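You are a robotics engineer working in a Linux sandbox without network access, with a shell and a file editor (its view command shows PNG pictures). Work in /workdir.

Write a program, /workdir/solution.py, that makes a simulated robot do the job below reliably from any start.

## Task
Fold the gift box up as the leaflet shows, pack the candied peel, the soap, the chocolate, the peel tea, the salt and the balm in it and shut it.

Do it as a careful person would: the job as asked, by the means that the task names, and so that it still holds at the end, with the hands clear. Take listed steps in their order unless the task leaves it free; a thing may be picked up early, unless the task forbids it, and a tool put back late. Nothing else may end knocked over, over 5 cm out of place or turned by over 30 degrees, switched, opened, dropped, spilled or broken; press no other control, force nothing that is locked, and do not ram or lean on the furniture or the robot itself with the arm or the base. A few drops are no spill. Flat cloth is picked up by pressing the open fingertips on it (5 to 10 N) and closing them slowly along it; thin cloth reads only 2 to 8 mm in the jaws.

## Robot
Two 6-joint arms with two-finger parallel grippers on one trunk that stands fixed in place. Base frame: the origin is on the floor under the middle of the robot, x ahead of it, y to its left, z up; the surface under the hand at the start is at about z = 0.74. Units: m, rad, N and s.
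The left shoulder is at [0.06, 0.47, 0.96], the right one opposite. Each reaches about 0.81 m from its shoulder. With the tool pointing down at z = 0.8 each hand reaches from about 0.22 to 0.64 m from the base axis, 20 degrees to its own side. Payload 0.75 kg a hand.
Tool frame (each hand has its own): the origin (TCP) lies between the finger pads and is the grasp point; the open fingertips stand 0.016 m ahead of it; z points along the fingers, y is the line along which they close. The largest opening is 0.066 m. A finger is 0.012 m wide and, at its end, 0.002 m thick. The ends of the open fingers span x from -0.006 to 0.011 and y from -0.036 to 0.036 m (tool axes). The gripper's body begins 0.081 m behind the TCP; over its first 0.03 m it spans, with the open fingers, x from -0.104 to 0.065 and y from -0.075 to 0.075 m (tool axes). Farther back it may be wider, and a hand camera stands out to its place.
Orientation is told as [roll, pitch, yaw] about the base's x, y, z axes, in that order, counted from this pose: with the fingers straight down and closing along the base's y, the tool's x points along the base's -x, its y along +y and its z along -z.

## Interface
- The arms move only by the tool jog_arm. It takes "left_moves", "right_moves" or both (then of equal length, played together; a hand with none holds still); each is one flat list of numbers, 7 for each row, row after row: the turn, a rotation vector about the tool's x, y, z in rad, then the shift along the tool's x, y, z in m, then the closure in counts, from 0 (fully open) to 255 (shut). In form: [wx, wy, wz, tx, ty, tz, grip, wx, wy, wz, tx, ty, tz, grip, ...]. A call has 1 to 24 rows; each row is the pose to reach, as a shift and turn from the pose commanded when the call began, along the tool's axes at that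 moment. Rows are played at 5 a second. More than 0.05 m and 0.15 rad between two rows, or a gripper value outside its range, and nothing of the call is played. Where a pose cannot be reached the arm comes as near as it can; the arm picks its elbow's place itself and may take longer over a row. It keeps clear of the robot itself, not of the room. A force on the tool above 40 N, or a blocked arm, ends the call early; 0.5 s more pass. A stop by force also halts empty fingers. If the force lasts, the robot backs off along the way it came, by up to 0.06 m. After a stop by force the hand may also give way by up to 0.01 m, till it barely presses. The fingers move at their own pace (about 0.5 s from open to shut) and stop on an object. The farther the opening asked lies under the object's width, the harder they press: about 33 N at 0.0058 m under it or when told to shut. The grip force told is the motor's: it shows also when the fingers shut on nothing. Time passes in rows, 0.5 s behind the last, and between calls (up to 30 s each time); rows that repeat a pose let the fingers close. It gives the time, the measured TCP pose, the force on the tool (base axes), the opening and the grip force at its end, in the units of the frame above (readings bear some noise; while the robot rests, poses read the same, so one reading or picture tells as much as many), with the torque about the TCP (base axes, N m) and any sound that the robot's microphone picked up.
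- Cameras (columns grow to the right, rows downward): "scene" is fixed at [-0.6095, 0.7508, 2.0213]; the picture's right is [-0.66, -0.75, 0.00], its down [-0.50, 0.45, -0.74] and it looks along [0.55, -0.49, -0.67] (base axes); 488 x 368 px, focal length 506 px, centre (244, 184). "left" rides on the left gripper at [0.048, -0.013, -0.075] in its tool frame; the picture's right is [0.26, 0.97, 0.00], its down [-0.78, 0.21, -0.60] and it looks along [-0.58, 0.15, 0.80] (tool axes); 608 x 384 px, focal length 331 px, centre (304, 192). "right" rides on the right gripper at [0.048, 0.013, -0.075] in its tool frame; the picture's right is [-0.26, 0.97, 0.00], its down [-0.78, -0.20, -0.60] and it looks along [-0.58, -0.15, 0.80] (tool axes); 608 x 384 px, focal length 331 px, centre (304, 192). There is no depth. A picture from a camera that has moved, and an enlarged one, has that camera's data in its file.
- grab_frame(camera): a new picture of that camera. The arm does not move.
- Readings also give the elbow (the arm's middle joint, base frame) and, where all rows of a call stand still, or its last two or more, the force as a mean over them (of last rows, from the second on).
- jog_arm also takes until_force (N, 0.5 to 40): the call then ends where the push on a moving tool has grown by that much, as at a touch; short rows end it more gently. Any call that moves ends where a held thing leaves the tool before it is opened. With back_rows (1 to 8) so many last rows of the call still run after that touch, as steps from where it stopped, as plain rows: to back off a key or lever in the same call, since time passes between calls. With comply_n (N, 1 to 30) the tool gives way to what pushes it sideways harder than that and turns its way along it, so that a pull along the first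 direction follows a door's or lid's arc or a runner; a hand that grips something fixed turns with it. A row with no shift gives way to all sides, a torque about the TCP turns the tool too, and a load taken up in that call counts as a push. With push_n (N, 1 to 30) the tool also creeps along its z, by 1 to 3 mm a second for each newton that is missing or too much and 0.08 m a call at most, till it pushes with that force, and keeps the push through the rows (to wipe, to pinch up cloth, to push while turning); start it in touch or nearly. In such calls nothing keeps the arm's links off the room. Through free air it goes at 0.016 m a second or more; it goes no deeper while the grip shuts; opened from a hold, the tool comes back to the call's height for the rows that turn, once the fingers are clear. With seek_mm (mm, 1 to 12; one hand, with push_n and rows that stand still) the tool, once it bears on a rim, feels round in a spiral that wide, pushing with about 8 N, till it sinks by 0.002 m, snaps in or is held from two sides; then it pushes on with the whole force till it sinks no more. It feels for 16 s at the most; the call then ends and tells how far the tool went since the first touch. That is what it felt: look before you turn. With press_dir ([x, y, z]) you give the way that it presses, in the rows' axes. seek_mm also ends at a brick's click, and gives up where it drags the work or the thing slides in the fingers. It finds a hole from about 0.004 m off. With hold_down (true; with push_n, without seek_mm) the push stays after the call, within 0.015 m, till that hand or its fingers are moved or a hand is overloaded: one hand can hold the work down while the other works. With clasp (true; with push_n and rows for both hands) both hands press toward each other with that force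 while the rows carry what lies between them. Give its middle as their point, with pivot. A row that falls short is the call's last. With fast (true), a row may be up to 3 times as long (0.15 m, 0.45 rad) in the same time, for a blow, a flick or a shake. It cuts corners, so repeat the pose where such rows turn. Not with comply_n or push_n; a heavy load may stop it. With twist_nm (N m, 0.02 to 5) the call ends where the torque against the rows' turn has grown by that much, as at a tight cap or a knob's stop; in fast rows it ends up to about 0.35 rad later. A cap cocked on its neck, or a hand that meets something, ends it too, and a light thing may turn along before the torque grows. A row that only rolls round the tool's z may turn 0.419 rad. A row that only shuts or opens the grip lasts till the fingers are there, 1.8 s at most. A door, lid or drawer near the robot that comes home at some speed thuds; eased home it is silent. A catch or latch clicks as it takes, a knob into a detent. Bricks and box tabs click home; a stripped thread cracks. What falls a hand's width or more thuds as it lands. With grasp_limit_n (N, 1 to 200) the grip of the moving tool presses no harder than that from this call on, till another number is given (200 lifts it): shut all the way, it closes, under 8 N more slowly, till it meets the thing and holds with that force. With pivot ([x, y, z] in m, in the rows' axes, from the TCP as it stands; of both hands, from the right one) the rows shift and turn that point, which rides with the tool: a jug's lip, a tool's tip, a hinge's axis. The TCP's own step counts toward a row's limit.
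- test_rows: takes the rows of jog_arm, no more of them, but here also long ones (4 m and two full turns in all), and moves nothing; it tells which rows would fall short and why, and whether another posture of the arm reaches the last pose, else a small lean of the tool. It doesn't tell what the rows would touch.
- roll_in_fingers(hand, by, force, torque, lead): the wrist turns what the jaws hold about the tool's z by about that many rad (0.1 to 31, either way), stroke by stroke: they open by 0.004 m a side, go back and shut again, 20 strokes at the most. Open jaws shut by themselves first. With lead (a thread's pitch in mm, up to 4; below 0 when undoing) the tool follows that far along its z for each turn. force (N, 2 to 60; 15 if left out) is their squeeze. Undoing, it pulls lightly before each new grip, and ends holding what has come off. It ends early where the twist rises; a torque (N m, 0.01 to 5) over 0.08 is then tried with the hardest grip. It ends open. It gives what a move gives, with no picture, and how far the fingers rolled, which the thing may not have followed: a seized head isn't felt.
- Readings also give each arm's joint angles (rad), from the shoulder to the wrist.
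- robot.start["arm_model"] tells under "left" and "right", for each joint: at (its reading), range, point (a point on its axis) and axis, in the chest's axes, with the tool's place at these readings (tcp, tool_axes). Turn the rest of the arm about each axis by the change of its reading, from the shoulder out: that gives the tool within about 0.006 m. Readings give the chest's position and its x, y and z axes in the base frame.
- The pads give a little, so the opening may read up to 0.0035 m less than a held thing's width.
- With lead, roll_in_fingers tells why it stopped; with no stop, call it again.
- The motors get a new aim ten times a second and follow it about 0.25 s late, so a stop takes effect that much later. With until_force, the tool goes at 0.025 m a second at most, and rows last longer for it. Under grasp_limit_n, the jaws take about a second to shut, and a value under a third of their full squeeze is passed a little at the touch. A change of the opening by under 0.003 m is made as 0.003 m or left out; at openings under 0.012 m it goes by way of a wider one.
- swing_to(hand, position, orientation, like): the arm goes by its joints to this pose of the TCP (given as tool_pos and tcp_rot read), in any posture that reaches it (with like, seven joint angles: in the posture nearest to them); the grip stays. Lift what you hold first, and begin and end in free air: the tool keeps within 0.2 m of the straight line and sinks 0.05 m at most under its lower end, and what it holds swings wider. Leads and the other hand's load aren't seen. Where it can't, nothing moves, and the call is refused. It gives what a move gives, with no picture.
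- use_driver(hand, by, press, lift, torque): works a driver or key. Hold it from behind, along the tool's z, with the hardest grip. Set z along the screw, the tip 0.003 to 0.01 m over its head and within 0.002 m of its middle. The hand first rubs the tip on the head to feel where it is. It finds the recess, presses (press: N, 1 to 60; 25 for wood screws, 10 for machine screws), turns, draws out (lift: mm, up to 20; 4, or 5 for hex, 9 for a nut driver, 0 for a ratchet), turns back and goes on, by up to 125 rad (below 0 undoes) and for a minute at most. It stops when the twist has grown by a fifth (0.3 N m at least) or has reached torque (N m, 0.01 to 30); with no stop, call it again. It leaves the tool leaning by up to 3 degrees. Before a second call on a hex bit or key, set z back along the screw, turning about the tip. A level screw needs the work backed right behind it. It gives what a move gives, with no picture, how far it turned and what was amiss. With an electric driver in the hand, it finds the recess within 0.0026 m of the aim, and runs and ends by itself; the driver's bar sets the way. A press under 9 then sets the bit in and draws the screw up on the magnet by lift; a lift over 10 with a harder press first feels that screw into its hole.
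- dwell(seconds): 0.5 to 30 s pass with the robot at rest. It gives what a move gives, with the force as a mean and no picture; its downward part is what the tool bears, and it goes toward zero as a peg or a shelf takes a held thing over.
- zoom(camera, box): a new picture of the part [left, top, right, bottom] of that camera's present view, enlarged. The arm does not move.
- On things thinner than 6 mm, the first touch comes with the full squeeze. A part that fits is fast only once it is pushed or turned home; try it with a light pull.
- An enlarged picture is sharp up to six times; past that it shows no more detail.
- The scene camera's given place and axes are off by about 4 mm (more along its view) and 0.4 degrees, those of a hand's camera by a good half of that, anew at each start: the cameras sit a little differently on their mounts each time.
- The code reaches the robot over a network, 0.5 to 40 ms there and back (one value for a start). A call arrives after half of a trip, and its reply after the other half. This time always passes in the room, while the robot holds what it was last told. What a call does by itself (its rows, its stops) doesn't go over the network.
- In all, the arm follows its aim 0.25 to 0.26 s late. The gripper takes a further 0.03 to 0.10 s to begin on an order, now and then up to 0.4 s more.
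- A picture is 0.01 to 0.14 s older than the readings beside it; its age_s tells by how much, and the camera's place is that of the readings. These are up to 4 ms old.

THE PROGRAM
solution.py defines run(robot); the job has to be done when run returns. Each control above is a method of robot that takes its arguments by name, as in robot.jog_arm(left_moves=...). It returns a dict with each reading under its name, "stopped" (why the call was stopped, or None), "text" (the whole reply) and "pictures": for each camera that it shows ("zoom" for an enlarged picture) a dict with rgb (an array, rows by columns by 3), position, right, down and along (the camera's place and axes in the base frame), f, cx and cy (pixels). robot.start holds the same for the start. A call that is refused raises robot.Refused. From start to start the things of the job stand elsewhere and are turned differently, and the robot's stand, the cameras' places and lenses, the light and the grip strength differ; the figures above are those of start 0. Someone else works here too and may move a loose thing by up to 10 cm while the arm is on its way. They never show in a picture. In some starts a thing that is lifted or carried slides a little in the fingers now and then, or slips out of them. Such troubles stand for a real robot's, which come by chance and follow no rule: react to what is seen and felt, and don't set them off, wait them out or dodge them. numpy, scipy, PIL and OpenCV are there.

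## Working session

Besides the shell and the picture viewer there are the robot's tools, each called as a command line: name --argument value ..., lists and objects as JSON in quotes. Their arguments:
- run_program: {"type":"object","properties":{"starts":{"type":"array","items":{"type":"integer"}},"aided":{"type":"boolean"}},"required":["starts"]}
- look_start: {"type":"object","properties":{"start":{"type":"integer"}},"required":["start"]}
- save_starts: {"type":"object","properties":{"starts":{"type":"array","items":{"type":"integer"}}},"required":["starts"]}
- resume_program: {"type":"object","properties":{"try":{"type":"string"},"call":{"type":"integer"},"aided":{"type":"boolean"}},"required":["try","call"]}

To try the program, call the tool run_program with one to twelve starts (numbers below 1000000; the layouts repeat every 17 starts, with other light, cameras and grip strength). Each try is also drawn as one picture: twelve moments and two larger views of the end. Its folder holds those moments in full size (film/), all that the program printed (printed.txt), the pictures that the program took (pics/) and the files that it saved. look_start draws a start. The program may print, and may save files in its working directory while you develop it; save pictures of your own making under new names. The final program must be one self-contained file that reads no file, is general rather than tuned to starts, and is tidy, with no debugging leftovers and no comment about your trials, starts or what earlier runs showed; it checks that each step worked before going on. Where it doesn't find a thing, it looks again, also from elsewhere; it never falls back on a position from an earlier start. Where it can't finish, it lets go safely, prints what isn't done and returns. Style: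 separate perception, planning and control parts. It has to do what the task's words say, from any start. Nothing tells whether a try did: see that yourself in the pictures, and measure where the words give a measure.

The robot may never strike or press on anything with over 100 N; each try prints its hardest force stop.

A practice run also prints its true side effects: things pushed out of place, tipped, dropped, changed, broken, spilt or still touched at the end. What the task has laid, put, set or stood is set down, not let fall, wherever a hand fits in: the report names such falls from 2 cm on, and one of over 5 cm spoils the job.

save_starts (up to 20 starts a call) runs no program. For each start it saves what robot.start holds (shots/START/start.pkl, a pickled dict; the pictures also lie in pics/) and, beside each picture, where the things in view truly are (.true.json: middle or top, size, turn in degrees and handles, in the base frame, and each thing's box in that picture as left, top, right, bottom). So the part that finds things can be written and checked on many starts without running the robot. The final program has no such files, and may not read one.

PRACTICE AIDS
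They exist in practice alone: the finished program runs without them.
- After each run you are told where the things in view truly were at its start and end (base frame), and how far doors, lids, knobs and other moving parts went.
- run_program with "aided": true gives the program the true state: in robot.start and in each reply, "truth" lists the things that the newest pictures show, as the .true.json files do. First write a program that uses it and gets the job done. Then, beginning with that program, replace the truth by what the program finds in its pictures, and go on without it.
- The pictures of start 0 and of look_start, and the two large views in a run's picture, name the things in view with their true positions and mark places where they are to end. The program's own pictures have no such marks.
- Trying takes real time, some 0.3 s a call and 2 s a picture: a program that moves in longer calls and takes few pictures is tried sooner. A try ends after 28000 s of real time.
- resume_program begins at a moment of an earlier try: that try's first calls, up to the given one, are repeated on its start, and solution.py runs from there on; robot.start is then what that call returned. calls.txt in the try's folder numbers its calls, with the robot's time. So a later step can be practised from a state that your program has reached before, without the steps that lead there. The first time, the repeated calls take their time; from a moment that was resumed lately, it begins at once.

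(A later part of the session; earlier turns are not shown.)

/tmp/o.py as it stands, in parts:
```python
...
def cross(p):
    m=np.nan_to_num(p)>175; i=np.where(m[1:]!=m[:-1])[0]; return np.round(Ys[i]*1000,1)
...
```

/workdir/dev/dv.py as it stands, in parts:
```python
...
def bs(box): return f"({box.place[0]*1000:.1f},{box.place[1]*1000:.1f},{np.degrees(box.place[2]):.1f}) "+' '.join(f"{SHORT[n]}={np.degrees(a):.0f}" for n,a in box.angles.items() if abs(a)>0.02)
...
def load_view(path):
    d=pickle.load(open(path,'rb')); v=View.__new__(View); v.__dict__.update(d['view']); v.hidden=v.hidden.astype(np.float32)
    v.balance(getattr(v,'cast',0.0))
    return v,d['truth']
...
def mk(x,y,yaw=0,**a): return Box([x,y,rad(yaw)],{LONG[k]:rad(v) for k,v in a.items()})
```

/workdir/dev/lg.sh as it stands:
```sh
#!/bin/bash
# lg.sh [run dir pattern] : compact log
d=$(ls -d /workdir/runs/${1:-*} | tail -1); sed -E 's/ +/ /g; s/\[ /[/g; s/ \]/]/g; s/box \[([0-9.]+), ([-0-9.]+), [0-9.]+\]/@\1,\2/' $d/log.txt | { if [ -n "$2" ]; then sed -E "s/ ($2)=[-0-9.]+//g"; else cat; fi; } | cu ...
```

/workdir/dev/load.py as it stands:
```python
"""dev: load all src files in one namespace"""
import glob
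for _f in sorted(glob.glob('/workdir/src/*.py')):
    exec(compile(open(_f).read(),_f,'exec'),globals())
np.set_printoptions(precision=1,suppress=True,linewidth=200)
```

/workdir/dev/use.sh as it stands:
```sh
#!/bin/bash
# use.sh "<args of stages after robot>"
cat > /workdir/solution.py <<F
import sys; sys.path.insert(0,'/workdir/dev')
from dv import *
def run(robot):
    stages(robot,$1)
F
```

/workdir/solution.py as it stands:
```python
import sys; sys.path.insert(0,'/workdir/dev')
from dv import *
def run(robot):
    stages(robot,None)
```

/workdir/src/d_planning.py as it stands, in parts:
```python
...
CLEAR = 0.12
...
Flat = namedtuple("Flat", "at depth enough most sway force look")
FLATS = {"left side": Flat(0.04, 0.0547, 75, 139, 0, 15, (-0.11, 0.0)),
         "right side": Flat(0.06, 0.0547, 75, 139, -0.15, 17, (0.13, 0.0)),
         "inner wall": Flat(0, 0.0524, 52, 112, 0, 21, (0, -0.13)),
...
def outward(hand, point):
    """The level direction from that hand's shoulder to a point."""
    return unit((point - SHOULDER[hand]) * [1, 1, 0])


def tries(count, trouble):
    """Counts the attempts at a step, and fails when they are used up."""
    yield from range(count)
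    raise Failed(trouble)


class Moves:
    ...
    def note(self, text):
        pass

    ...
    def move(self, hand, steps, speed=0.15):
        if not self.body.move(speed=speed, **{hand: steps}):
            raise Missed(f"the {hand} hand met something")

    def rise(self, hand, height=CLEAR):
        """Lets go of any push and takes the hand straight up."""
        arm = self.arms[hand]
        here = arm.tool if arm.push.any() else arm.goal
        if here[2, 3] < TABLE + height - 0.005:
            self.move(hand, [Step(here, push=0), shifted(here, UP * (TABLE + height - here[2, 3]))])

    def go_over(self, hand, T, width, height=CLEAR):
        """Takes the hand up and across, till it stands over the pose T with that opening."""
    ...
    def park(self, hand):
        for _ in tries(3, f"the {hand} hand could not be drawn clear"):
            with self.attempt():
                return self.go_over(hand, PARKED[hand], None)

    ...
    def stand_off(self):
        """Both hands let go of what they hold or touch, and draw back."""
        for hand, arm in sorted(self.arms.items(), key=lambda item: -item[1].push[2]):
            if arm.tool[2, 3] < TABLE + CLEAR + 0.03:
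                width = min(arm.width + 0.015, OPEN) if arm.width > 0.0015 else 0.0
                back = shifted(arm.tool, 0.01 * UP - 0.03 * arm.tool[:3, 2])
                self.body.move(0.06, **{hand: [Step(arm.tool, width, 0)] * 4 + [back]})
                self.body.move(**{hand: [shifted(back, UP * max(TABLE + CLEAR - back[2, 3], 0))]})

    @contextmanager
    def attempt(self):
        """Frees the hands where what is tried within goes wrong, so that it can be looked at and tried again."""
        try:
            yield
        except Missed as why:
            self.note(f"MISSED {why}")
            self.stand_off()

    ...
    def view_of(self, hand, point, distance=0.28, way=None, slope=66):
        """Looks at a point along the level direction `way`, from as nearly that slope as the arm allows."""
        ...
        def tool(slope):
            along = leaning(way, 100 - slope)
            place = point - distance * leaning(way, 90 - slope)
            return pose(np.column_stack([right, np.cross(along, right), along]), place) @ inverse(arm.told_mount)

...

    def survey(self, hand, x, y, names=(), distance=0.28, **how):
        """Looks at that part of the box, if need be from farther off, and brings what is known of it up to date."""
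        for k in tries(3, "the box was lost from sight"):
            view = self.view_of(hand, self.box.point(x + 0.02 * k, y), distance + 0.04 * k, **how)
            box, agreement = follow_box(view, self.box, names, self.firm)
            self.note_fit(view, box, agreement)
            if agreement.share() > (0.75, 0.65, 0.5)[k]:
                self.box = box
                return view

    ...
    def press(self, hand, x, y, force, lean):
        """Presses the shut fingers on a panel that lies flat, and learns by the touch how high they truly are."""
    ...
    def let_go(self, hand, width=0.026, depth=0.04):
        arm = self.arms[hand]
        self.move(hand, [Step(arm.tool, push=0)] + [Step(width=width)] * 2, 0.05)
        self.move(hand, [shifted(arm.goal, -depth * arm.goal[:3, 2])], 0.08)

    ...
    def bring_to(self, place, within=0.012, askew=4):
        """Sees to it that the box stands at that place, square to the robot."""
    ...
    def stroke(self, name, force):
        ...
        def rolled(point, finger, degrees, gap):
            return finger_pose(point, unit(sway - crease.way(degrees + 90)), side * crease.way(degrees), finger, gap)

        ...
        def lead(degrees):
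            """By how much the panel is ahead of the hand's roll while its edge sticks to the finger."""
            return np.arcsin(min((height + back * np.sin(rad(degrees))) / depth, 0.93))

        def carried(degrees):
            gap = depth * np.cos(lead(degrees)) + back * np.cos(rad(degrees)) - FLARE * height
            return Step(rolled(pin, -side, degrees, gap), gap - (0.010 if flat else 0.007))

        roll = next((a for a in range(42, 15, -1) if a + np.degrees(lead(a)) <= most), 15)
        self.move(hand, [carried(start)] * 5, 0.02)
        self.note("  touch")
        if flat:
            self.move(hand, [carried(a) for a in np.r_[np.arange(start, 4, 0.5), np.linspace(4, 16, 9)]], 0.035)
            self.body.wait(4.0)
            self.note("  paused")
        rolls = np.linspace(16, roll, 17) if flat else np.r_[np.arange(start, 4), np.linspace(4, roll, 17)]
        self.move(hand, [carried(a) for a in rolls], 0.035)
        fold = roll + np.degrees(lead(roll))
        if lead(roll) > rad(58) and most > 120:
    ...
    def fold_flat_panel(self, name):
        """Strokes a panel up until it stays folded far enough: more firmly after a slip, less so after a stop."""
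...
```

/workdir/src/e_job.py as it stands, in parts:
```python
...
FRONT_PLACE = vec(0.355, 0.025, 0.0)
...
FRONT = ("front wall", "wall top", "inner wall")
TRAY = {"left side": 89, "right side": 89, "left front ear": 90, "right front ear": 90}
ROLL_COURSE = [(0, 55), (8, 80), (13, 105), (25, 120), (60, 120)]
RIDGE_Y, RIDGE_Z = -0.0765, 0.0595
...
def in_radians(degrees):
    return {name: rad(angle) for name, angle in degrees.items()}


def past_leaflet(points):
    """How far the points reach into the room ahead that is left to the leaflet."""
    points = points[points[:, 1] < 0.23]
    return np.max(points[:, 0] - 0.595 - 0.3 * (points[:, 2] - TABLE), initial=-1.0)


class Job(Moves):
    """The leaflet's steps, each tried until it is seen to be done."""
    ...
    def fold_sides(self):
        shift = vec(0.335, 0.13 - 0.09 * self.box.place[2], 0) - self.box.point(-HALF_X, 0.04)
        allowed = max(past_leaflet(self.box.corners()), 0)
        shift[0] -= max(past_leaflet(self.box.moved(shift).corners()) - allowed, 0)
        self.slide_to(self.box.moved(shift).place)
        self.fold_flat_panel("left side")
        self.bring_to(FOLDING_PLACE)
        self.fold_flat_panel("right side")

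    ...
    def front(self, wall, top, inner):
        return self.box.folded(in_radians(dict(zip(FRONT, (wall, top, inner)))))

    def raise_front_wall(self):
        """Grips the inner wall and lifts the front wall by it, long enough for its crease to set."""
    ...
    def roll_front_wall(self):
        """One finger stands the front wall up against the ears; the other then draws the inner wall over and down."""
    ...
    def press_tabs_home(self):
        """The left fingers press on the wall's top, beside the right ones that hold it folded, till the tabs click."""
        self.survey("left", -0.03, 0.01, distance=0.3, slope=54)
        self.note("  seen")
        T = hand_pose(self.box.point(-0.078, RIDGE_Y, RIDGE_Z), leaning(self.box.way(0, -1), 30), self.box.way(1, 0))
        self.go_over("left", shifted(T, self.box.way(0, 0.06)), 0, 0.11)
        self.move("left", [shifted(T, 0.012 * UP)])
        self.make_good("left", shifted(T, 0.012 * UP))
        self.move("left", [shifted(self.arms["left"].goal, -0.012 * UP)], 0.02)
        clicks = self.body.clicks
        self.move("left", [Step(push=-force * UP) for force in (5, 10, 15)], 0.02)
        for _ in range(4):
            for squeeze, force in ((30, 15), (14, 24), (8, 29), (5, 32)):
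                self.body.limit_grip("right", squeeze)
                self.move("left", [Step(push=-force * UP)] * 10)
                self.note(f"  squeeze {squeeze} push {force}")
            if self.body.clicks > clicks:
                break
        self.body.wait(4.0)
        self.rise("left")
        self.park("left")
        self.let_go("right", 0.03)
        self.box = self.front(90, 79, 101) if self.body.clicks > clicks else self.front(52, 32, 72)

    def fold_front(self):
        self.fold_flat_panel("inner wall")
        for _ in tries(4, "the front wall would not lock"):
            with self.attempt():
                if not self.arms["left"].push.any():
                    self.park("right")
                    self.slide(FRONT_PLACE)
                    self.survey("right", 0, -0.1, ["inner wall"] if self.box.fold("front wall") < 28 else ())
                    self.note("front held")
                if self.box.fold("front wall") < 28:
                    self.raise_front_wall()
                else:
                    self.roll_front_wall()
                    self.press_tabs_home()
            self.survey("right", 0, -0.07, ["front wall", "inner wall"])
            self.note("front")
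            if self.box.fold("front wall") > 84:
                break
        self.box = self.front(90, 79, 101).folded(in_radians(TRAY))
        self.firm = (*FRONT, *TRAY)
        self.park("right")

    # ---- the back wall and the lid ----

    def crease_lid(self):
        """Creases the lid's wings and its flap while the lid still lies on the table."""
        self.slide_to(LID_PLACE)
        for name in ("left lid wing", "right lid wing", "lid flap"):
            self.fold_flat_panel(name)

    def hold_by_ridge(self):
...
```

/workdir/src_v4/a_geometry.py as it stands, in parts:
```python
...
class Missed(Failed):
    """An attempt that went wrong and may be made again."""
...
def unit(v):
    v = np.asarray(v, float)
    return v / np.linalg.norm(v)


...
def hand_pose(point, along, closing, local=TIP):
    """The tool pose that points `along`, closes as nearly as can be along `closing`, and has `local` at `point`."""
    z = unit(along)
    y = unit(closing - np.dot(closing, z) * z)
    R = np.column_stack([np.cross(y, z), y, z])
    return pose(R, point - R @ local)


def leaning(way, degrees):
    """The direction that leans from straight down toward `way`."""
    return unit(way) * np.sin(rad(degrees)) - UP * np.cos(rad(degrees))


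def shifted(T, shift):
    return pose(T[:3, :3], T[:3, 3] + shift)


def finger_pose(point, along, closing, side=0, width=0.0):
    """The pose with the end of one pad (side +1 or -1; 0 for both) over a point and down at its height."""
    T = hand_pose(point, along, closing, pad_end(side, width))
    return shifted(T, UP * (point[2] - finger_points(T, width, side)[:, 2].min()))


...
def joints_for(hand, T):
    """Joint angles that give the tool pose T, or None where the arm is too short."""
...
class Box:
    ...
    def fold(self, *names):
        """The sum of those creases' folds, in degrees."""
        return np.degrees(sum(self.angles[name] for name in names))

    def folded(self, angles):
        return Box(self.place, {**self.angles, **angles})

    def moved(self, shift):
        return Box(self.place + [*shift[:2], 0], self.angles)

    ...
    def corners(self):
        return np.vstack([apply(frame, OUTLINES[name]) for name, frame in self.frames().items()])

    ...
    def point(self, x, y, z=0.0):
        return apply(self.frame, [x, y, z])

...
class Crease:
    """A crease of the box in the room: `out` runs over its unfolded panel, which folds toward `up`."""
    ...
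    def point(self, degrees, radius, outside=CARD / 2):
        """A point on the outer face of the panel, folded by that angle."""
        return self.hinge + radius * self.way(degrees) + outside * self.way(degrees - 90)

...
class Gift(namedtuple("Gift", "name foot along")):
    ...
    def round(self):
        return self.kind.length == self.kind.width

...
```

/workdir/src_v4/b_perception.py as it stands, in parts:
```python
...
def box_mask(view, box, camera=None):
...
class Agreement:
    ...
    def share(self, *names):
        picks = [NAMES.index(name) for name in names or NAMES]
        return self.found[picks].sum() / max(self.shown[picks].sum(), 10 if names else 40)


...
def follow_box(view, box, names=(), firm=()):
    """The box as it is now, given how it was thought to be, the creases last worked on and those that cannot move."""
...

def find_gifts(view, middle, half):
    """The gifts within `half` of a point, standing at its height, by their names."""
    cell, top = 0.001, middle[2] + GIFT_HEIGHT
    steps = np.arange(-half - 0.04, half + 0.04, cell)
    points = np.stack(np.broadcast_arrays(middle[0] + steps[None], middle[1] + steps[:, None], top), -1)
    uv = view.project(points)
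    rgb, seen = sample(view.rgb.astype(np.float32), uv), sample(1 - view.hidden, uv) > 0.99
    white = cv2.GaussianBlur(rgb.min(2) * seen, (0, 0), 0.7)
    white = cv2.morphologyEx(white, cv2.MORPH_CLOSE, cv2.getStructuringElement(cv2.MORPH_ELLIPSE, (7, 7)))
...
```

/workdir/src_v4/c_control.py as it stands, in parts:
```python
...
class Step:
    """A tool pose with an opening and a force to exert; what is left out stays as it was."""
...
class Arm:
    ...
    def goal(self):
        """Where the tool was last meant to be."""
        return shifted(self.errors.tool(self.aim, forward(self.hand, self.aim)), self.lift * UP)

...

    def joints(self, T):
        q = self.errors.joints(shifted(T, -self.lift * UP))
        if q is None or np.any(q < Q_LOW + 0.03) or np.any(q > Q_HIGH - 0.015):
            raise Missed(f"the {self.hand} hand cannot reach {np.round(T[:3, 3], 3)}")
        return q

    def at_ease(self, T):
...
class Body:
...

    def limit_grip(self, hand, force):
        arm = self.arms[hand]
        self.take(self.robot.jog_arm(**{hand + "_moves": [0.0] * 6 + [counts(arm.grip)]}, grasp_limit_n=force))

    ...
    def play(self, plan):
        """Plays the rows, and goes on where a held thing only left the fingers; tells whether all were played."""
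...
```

```bash
cd /workdir/dev; cat > t6.py <<'E'
from load import *
np.set_printoptions(precision=2)
def qs(box,name,rolls=(-6,20,42)):
    at, depth, _, most, sway, _, _ = FLATS[name]
    crease=Crease(box,name,at); sway=box.way(0,sway)
    side = 1 if np.cross(crease.up, crease.out) @ outward('left', crease.hinge) < 0 else -1
    return [joints_for('left',finger_pose(crease.hinge-(0.01 if d<0 else 0.025)*crease.out, unit(sway - crease.way(d + 90)), side * crease.way(d), -side, 0.066 if d<30 else 0.01)) for d in rolls]
for yaw in (-35,-20,0,20,35):
    for dy in (0,0.03,0.06):
        box=Box((0.42,0.05,rad(yaw)))
        shift = vec(0.335, 0.13+dy - 0.09 * box.place[2], 0) - box.point(-HALF_X, 0.04)
        allowed = max(past_leaflet(box.corners()), 0)
        shift[0] -= max(past_leaflet(box.moved(shift).corners()) - allowed, 0)
        b=box.moved(shift); c=b.corners()
        print(yaw,dy,b.place[:2],'minx %.3f maxy %.2f'%(c[:,0].min(),c[:,1].max()),*qs(b,'left side',(-6,42)))
for n,p in (('right side',FOLDING_PLACE),('inner wall',EAR_PLACE),('left lid wing',LID_PLACE),('right lid wing',LID_PLACE),('lid flap',LID_PLACE)):
    print(n,*qs(Box(p),n,(-6,42)))
E
python3 t6.py
```

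```text
-35 0 [0.39 0.1 ] minx 0.198 maxy 0.41 [ 0.84  0.46  2.1  -0.05  0.48 -1.3 ] [ 0.75  1.09  0.96  0.1   1.82 -1.44]
-35 0.03 [0.39 0.13] minx 0.198 maxy 0.44 [ 0.78  0.42  2.18 -0.04  0.44 -1.37] [ 0.71  1.02  1.12  0.07  1.74 -1.48]
-35 0.06 [0.39 0.16] minx 0.198 maxy 0.47 [ 0.71  0.38  2.26 -0.03  0.39 -1.45] [ 0.67  0.96  1.25  0.04  1.67 -1.52]
-20 0 [0.41 0.09] minx 0.231 maxy 0.43 [ 0.91  0.51  2.   -0.11  0.55 -0.92] [ 0.71  1.12  0.9   0.25  1.81 -1.24]
-20 0.03 [0.41 0.12] minx 0.231 maxy 0.46 [ 0.86  0.46  2.09 -0.11  0.5  -0.97] [ 0.67  1.04  1.06  0.21  1.74 -1.29]
-20 0.06 [0.41 0.15] minx 0.231 maxy 0.49 [ 0.8   0.42  2.18 -0.1   0.45 -1.03] [ 0.62  0.98  1.2   0.18  1.68 -1.34]
0 0 [0.43 0.09] minx 0.280 maxy 0.43 [ 0.98  0.58  1.83 -0.14  0.67 -0.48] [ 0.66  1.09  0.97  0.43  1.69 -0.99]
0 0.03 [0.43 0.12] minx 0.280 maxy 0.46 [ 0.94  0.53  1.94 -0.15  0.61 -0.51] [ 0.62  1.02  1.11  0.4   1.64 -1.06]
0 0.06 [0.43 0.15] minx 0.280 maxy 0.49 [ 0.89  0.48  2.04 -0.16  0.55 -0.55] [ 0.57  0.97  1.23  0.37  1.59 -1.12]
20 0 [0.42 0.09] minx 0.199 maxy 0.43 [ 1.07  0.66  1.68 -0.15  0.79 -0.05] [ 0.66  0.96  1.25  0.61  1.42 -0.81]
20 0.03 [0.42 0.12] minx 0.199 maxy 0.46 [ 1.03  0.6   1.81 -0.16  0.72 -0.07] [ 0.61  0.91  1.36  0.59  1.39 -0.88]
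20 0.06 [0.42 0.15] minx 0.199 maxy 0.49 [ 1.    0.54  1.92 -0.17  0.66 -0.1 ] [ 0.56  0.86  1.45  0.57  1.37 -0.94]
35 0 [0.42 0.1 ] minx 0.155 maxy 0.42 [ 1.09  0.74  1.51 -0.13  0.91  0.21] [ 0.65  0.89  1.39  0.74  1.23 -0.7 ]
35 0.03 [0.42 0.13] minx 0.155 maxy 0.45 [ 1.06  0.67  1.65 -0.14  0.83  0.19] [ 0.6   0.85  1.49  0.73  1.22 -0.76]
35 0.06 [0.42 0.16] minx 0.155 maxy 0.48 [ 1.02  0.61  1.77 -0.15  0.77  0.17] [ 0.55  0.81  1.57  0.72  1.21 -0.83]
right side [ 0.36  0.8   1.38  0.21  1.01 -1.32] [ 0.6   0.55  2.23 -2.49  0.42  1.4 ]
inner wall [ 0.96  0.95  1.09 -0.06  1.19  0.99] [ 0.65  0.66  1.91  1.47  0.56 -0.65]
left lid wing [ 0.78  0.38  2.28 -0.18  0.42 -0.63] [ 0.47  0.84  1.49  0.31  1.49 -1.24]
right lid wing [ 0.48  0.99  1.02 -0.13  1.32 -1.05] [ 0.74  0.66  1.95 -1.46  0.63  0.52]
lid flap [0.29 0.5  2.01 0.18 0.61 0.14] [ 0.72  0.84  1.5  -0.54  1.37  0.99]
```

```bash
cd /workdir && python3 - <<'E'
import re
def sub(f,a,b):
    s=open(f).read(); assert s.count(a)==1,(f,a,s.count(a)); open(f,'w').write(s.replace(a,b))
c,d,e,b='src/c_control.py','src/d_planning.py','src/e_job.py','src/b_perception.py'
sub(c,'''    def joints(self, T):
        q = self.errors.joints(shifted(T, -self.lift * UP))
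        if q is None or np.any(q < Q_LOW + 0.03) or np.any(q > Q_HIGH - 0.015):
            raise Missed(f"the {self.hand} hand cannot reach {np.round(T[:3, 3], 3)}")
        return q
''','''    def reaches(self, T, spare=0.015):
        q = self.errors.joints(shifted(T, -self.lift * UP))
        return q is not None and np.all(q > Q_LOW + spare) and np.all(q < Q_HIGH - spare)

    def joints(self, T):
        if not self.reaches(T):
            raise Missed(f"the {self.hand} hand cannot reach {np.round(T[:3, 3], 3)}")
        return self.errors.joints(shifted(T, -self.lift * UP))
''')
sub(c,'''    def limit_grip(self, hand, force):''','''    def relax(self, hand, width):
        """Ends any push and sets the opening, with the arm about where it is but off the ends of its joints."""
        q = np.clip(self.arms[hand].q, Q_LOW + 0.03, Q_HIGH - 0.03)
        self.play({hand: [(q, Step(None, width, 0))] * 4})

    def limit_grip(self, hand, force):''')
sub(d,'''                width = min(arm.width + 0.015, OPEN) if arm.width > 0.0015 else 0.0
                back = shifted(arm.tool, 0.01 * UP - 0.03 * arm.tool[:3, 2])
                self.body.move(0.06, **{hand: [Step(arm.tool, width, 0)] * 4 + [back]})
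                self.body.move(**{hand: [shifted(back, UP * max(TABLE + CLEAR - back[2, 3], 0))]})
''','''                self.body.relax(hand, min(arm.width + 0.015, OPEN) if arm.width > 0.0015 else 0.0)
                with suppress(Missed):
                    self.move(hand, [shifted(arm.goal, 0.01 * UP - 0.03 * arm.goal[:3, 2])], 0.06)
                with suppress(Missed):
                    self.rise(hand)
''')
sub(d,'''        roll = next((a for a in range(42, 15, -1) if a + np.degrees(lead(a)) <= most), 15)
''','''        roll = next((a for a in range(42, 15, -1)
                     if a + np.degrees(lead(a)) <= most and arm.reaches(rolled(pin, -side, a, 0), 0.05)), 15)
''')
sub(d,'Flat(0.04, 0.0547, 75,','Flat(0.04, 0.0547, 70,')
sub(d,'Flat(0.06, 0.0547, 75,','Flat(0.06, 0.0547, 70,')
sub(e,'0.13 - 0.09 * self.box.place[2]','0.145 - 0.09 * self.box.place[2]')
sub(e,'''        T = hand_pose(self.box.point(-0.078, RIDGE_Y, RIDGE_Z), leaning(self.box.way(0, -1), 30), self.box.way(1, 0))
        self.go_over("left", shifted(T, self.box.way(0, 0.06)), 0, 0.11)
''','''        T = hand_pose(self.box.point(-0.078, RIDGE_Y, RIDGE_Z), leaning(self.box.way(0.55, -1), 31), self.box.way(1, 0))
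        away = shifted(T, self.box.way(0, 0.06, 0.05))
        self.go_over("left", away, 0)
''')
sub(e,'''        self.rise("left")
        self.park("left")
        self.let_go("right", 0.03)
        self.box = self.front(90, 79, 101) if self.body.clicks > clicks else self.front(52, 32, 72)
''','''        self.move("left", [Step(self.arms["left"].tool, push=0), shifted(T, 0.012 * UP), away])
        self.let_go("right", 0.03)
''')
s=open(e).read()
i=s.index('    def fold_front(self):'); j=s.index('    # ---- the back wall and the lid')
s=s[:i]+'''    def fold_front(self):
        self.fold_flat_panel("inner wall")
        for k in tries(5, "the front wall would not lock"):
            self.bring_to(FRONT_PLACE)
            with self.attempt():
                self.press("left", 0, 0.04, 15, 35)
                self.survey("right", 0, -0.1, ["inner wall"] if self.box.fold("front wall") < 28 else ())
                self.note("front held")
                for _ in range(3):
                    if self.box.fold("front wall") > 28:
                        self.roll_front_wall()
                        self.press_tabs_home()
                        break
                    self.raise_front_wall()
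                    self.survey("right", 0, -0.07, ["front wall", "inner wall"])
                    self.note("front raised")
            self.park("right")
            self.survey("left", 0, -0.04, guesses=[self.front(*state) for state in FRONT_STATES], slope=58)
            self.note("front")
            if self.box.fold("front wall") > 84 and (self.body.clicks or k > 1):
                break
        self.box = self.front(*FRONT_STATES[-1]).folded(in_radians(TRAY))
        self.firm = (*FRONT, *TRAY)

'''+s[j:]
s=s.replace('''TRAY = {''','''FRONT_STATES = [(0, 0, 60), (20, 0, 55), (36, 5, 52), (52, 32, 72), (90, 85, 95)]
TRAY = {''')
open(e,'w').write(s)
sub(d,'''    def survey(self, hand, x, y, names=(), distance=0.28, **how):
        """Looks at that part of the box, if need be from farther off, and brings what is known of it up to date."""
        for k in tries(3, "the box was lost from sight"):
            view = self.view_of(hand, self.box.point(x + 0.02 * k, y), distance + 0.04 * k, **how)
            box, agreement = follow_box(view, self.box, names, self.firm)
''','''    def survey(self, hand, x, y, names=(), distance=0.28, guesses=(), **how):
        """Looks at that part of the box, if need be from farther off, and brings what is known of it up to date."""
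        for k in tries(3, "the box was lost from sight"):
            view = self.view_of(hand, self.box.point(x + 0.02 * k, y), distance + 0.04 * k, **how)
            box, agreement = likeliest_box(view, guesses or [self.box], names, self.firm)
''')
sub(b,'''def find_gifts(view, middle, half):''','''def likeliest_box(view, guesses, names, firm):
    """The fit, of those from several guesses at the box's folds, that covers the card seen best."""
    evidence = view.evidence
    return max((follow_box(view, guess, names, firm) for guess in guesses),
               key=lambda fit: (box_mask(view, fit[0]) * evidence).sum())


def find_gifts(view, middle, half):''')
E
cd dev && cat > t7.py <<'E'
from dv import *
import glob,time
J=Job.__new__(Job)
for f in ['093_start203/view0440','093_start203/view0521','093_start203/view0524','093_start204/view0583','093_start203/view0501','093_start203/view0470']+[x[14:-4] for x in sorted(glob.glob('/workdir/runs/093_start200/view0[56]*.pkl'))][:14:2]:
    v,t=load_view('/workdir/runs/'+f+'.pkl'); d={x['name']:x for x in t}; b=d['gift box']
    J.box=mk(b['centre'][0]+0.004,b['centre'][1]-0.008,b['yaw']+1,LS=89,RS=89,LFE=90,RFE=90,LBE=88,RBE=88)
    t0=time.time(); box,ag=likeliest_box(v,[J.front(*s) for s in FRONT_STATES],(),())
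    print(f,v.hand,bs(box),'%.2f'%ag.share(),'|',b['centre'][:2],[d.get('gift box '+n,{}).get('now') for n in FRONT],'%.1fs'%(time.time()-t0))
E
python3 t7.py
```

```text
093_start203/view0440 left (348.9,218.4,3.6) RS=90 LS=91 RBE=88 LBE=88 RFE=90 LFE=90 IW=61 0.94 | [0.345, 0.219] [-0.0, 1.4, 60.5] 1.8s
093_start203/view0521 left (418.5,61.4,10.5) RS=90 LS=90 RBE=88 LBE=88 RFE=90 LFE=90 FW=52 WT=33 IW=73 0.96 | [0.418, 0.063] [None, 31.9, 75.3] 1.8s
093_start203/view0524 left (418.6,61.5,10.4) RS=90 LS=90 RBE=88 LBE=88 RFE=90 LFE=90 FW=52 WT=33 IW=73 0.97 | [0.418, 0.063] [None, None, 75.3] 1.8s
093_start204/view0583 right (354.7,28.7,4.0) RS=90 LS=89 RBE=88 LBE=88 RFE=90 LFE=90 FW=89 WT=85 IW=95 0.99 | [0.359, 0.034] [89.5, 89.9, 89.3] 1.9s
093_start203/view0501 right (367.7,43.7,8.1) RS=91 LS=89 RBE=89 LBE=88 RFE=90 LFE=90 FW=51 WT=26 IW=70 0.86 | [0.366, 0.043] [52.2, 32.1, 76.1] 2.3s
093_start203/view0470 right (360.4,27.2,6.9) RS=89 LS=89 RBE=88 LBE=88 RFE=90 LFE=89 FW=36 WT=5 IW=52 0.97 | [0.359, 0.029] [None, None, 52.3] 1.9s
093_start200/view0501 left (358.8,37.1,5.5) RS=91 LS=90 RBE=88 LBE=88 RFE=90 LFE=90 FW=92 WT=84 IW=95 0.94 | [0.358, 0.038] [90.5, 57.1, 122.1] 1.8s
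093_start200/view0540 left (419.3,34.0,6.0) RS=91 LS=90 RBE=88 LBE=88 RFE=90 LFE=90 FW=90 WT=84 IW=95 0.96 | [0.419, 0.035] [None, 80.9, 98.3] 1.8s
093_start200/view0588 left (426.4,30.9,5.0) RS=89 LS=88 RBE=88 LBE=88 RFE=90 LFE=90 FW=91 WT=85 IW=95 0.97 | [0.425, 0.032] [None, 80.9, None] 0.3s
093_start200/view0619 left (432.9,50.1,4.2) RS=89 LS=88 RBE=88 LBE=88 RFE=90 LFE=90 FW=49 WT=32 IW=71 0.81 | [0.434, 0.028] [None, 80.8, None] 1.9s
093_start200/view0665 left (424.4,22.1,7.9) RS=89 LS=90 RBE=88 LBE=88 RFE=90 LFE=90 FW=90 WT=84 IW=95 0.83 | [0.424, 0.023] [None, 80.8, None] 2.3s
```

```bash
cd /workdir && dev/use.sh "'093_start203/fold_ears','fold_front',loud=['fold_front']"
```

```text
(no output)
```

resume_program --try "093_start203" --call 380 --aided true

```text
start 203: the program ran to its end; ended at 886 s after 178 calls; force stops 0; side effects: none; picture: runs/094_start203/film.png
truly, at the start (base frame, m): gift box middle [0.45, 0.056, 0.741], turned -10.0 degrees; candied peel middle [0.372, -0.277, 0.749], turned -108.0 degrees; gift box inside top [0.45, 0.058, 0.743], turned -10.0 degrees; soap middle [0.462, -0.286, 0.749], turned -101.0 degrees; chocolate middle [0.545, -0.204, 0.748], turned -91.0 degrees; peel tea middle [0.298, -0.327, 0.749], turned -92.0 degrees; salt middle [0.442, -0.394, 0.749], turned -105.0 degrees; balm middle [0.617, -0.294, 0.748], turned -106.0 degrees; gift box left front ear middle [0.309, -0.028, 0.741], turned to -0.0 degrees (shut 90.0, open 0.0); gift box left side middle [0.328, 0.077, 0.741], turned to 0.0 degrees (shut 90.0, open 0.0); gift box front wall middle [0.431, -0.052, 0.741], turned to -0.0 degrees (shut 90.0, open 0.0); gift box wall top middle [0.426, -0.082, 0.741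], turned to -0.0 degrees (shut 90.0, open 0.0); gift box inner wall middle [0.42, -0.112, 0.741], turned to -0.0 degrees (shut 90.0, open 0.0); gift box left back ear middle [0.347, 0.183, 0.741], turned to 0.0 degrees (shut 90.0, open 0.0); gift box back wall middle [0.469, 0.164, 0.741], turned to -0.0 degrees (shut 90.0, open 0.0); gift box right front ear middle [0.553, -0.072, 0.741], turned to -0.0 degrees (shut 90.0, open 0.0)
truly, at the end (base frame, m): gift box middle [0.361, 0.029, 0.742], turned 1.0 degrees; candied peel middle [0.372, -0.277, 0.749], turned -108.0 degrees; gift box inside top [0.361, 0.031, 0.743], turned 1.0 degrees; soap middle [0.462, -0.286, 0.749], turned -101.0 degrees; chocolate middle [0.545, -0.204, 0.748], turned -91.0 degrees; peel tea middle [0.298, -0.327, 0.749], turned -92.0 degrees; salt middle [0.442, -0.394, 0.749], turned -105.0 degrees; balm middle [0.617, -0.294, 0.748], turned -106.0 degrees; gift box left back ear middle [0.292, 0.107, 0.769], turned to 86.9 degrees (shut 90.0, open 0.0); gift box left side middle [0.264, 0.027, 0.769], turned to 89.5 degrees (shut 90.0, open 0.0); gift box wall top middle [0.363, -0.05, 0.797], turned to 81.4 degrees (shut 90.0, open 0.0); gift box right back ear middle [0.427, 0.11, 0.769], turned to 87.2 degrees (shut 90.0, open 0.0); gift box inner wall middle [0.363, -0.046, 0.77], turned to 97.7 degrees (shut 90.0, open 0.0); gift box back wall middle [0.359, 0.138, 0.742], turned to -0.0 degrees (shut 90.0, open 0.0); gift box front wall middle [0.363, -0.053, 0.769], turned to 89.6 degrees (shut 90.0, open 0.0); gift box right side middle [0.458, 0.031, 0.769], turned to 89.1 degrees (shut 90.0, open 0.0)
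truly, parts that move: gift box left front ear turns from 90 (shut) to 0 (open) degrees: -0 at the start, -40.1 to 155.5 on the way, 89.6 at the end; gift box left side turns from 90 (shut) to 0 (open) degrees: 0 at the start, 0 to 151.1 on the way, 89.5 at the end; gift box front wall turns from 90 (shut) to 0 (open) degrees: -0 at the start, -1.6 to 90.6 on the way, 89.6 at the end; gift box wall top turns from 90 (shut) to 0 (open) degrees: -0 at the start, -0.2 to 82.9 on the way, 81.4 at the end; gift box inner wall turns from 90 (shut) to 0 (open) degrees: -0 at the start, -0 to 133.9 on the way, 97.7 at the end; gift box left back ear turns from 90 (shut) to 0 (open) degrees: 0 at the start, -40.4 to 155.3 on the way, 86.9 at the end; gift box back wall turns from 90 (shut) to 0 (open) degrees: -0 at the start, -0.5 to 0.4 on the way, -0 at the end; gift box right front ear turns from 90 (shut) to 0 (open) degrees: -0 at the start, -40.9 to 153.4 on the way, 89.6 at the end
```

```bash
cd /workdir && dev/lg.sh '094*' 'RBE|LBE|RS|LS|RFE|LFE' | sed -n '/front held/,$p' | head -50
```

```text
[477] front held: (355.7,23.2,0.1) IW=57 sh=0.99 | @0.355,0.025 y1 t0 IW=55.8
[487] gripped: L w=0.0 sq=0 F=21 e=[0.9 -1.5 -0.6] R w=2.0 sq=20 F=5 e=[0.6 2.3 -0.8] | @0.355,0.024 y1 t0 WT=0.7 IW=55.8
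[492] raised: L w=0.0 sq=0 F=21 e=[1. -1.6 -0.6] R w=2.0 sq=21 F=6 e=[1.4 -0.6 -3.3] | @0.355,0.024 y1 t0 FW=70.3 WT=1.1 IW=45.1
[498] front raised: (356.1,23.1,0.1) FW=38 IW=54 sh=0.98 | @0.355,0.024 y1 t0 IW=51.9
[507] ready: L w=0.0 sq=0 F=21 e=[1.2 -1.8 -0.6] R w=66.0 sq=0 F=7 e=[1. 0.5 0.1] | @0.355,0.024 y1 t0 FW=38.4 WT=0.8 IW=51.9
[509] up [356.1 26.6 1.6]: L w=0.0 sq=0 F=23 e=[2.1 -1. -0.7] R w=66.0 sq=0 F=21 e=[3.1 -0.4 3.6] | @0.356,0.025 y1 t0 FW=90.6 WT=0.8 IW=51.9
[512] formed [8 80]: L w=0.0 sq=0 F=22 e=[3.3 0.4 -0.5] R w=41.8 sq=2 F=6 e=[-2.3 1.7 -1.5] | @0.358,0.027 y2 t0 FW=90.5 WT=7 IW=86.2
 STOP 513 stopped in row 8 (right hand): the held thing left the tool; the commanded pose is now the
[515] formed [13 105]: L w=0.0 sq=0 F=24 e=[3.3 0.4 -0.6] R w=31.3 sq=3 F=13 e=[-0.7 1.6 1.7] | @0.358,0.027 y2 t0 FW=90.5 WT=8.9 IW=107.8
 STOP 516 stopped in row 8 (right hand): the held thing left the tool; the commanded pose is now the
[518] formed [25 120]: L w=0.0 sq=0 F=20 e=[3.6 0.3 -0.5] R w=21.1 sq=5 F=15 e=[-0. 1.9 1.5] | @0.358,0.027 y2 t0 FW=90.5 WT=8.7 IW=133.9
[520] formed [60 120]: L w=0.0 sq=0 F=21 e=[3.7 0.3 -0.5] R w=11.6 sq=20 F=16 e=[0.4 3.7 2.7] | @0.359,0.027 y3 t0 FW=90.5 WT=42.3 IW=126.8
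[523] squeezed: L w=0.0 sq=0 F=21 e=[4. 0.3 -0.5] R w=8.2 sq=33 F=13 e=[0.4 2.3 2.6] | @0.359,0.027 y3 t0 FW=90.5 WT=57.7 IW=121.7
[530] seen: L w=65.6 sq=0 F=9 e=[-0.6 -0.6 2.5] R w=8.2 sq=33 F=4 e=[0.4 1.3 0.2] | @0.36,0.029 y2 t0 FW=90.5 WT=58.4 IW=121
[539] squeeze 30 push 15: L w=0.0 sq=16 F=20 e=[2.1 -1.1 2.] R w=8.2 sq=33 F=3 e=[0.5 1.4 0.2] | @0.36,0.029 y2 t0 FW=90.5 WT=59 IW=120.4
[542] squeeze 14 push 24: L w=0.0 sq=18 F=27 e=[2.2 -1. 1.7] R w=8.5 sq=14 F=4 e=[0.4 1. 0.2] | @0.361,0.029 y2 t0 FW=90.4 WT=60.8 IW=118.8
 SOUND 544 click, click
[545] squeeze 8 push 29: L w=0.0 sq=17 F=31 e=[2.1 0.1 -0.1] R w=9.2 sq=9 F=11 e=[0.2 -0. 0.4] | @0.361,0.029 y1 t0 FW=90.4 WT=80.2 IW=100.2
[548] squeeze 5 push 32: L w=0.0 sq=17 F=31 e=[2. 0.2 -0.3] R w=9.2 sq=7 F=2 e=[0.2 0.2 0.4] | @0.361,0.029 y1 t0 FW=90.4 WT=81.7 IW=98.7
[558] front: (361.6,28.8,0.6) FW=90 WT=83 IW=95 sh=0.88 | @0.361,0.029 y1 t0 FW=89.6 WT=81.4 IW=97.7
CKPT fold_front 558 @0.361,0.029 y1 t0 FW=89.6 WT=81.4 IW=97.7
```

```bash
cd /workdir && dev/use.sh "None" && df -h /workdir | tail -1
```

```text
/dev/vda        252G  4.7G   77G   6% /
```

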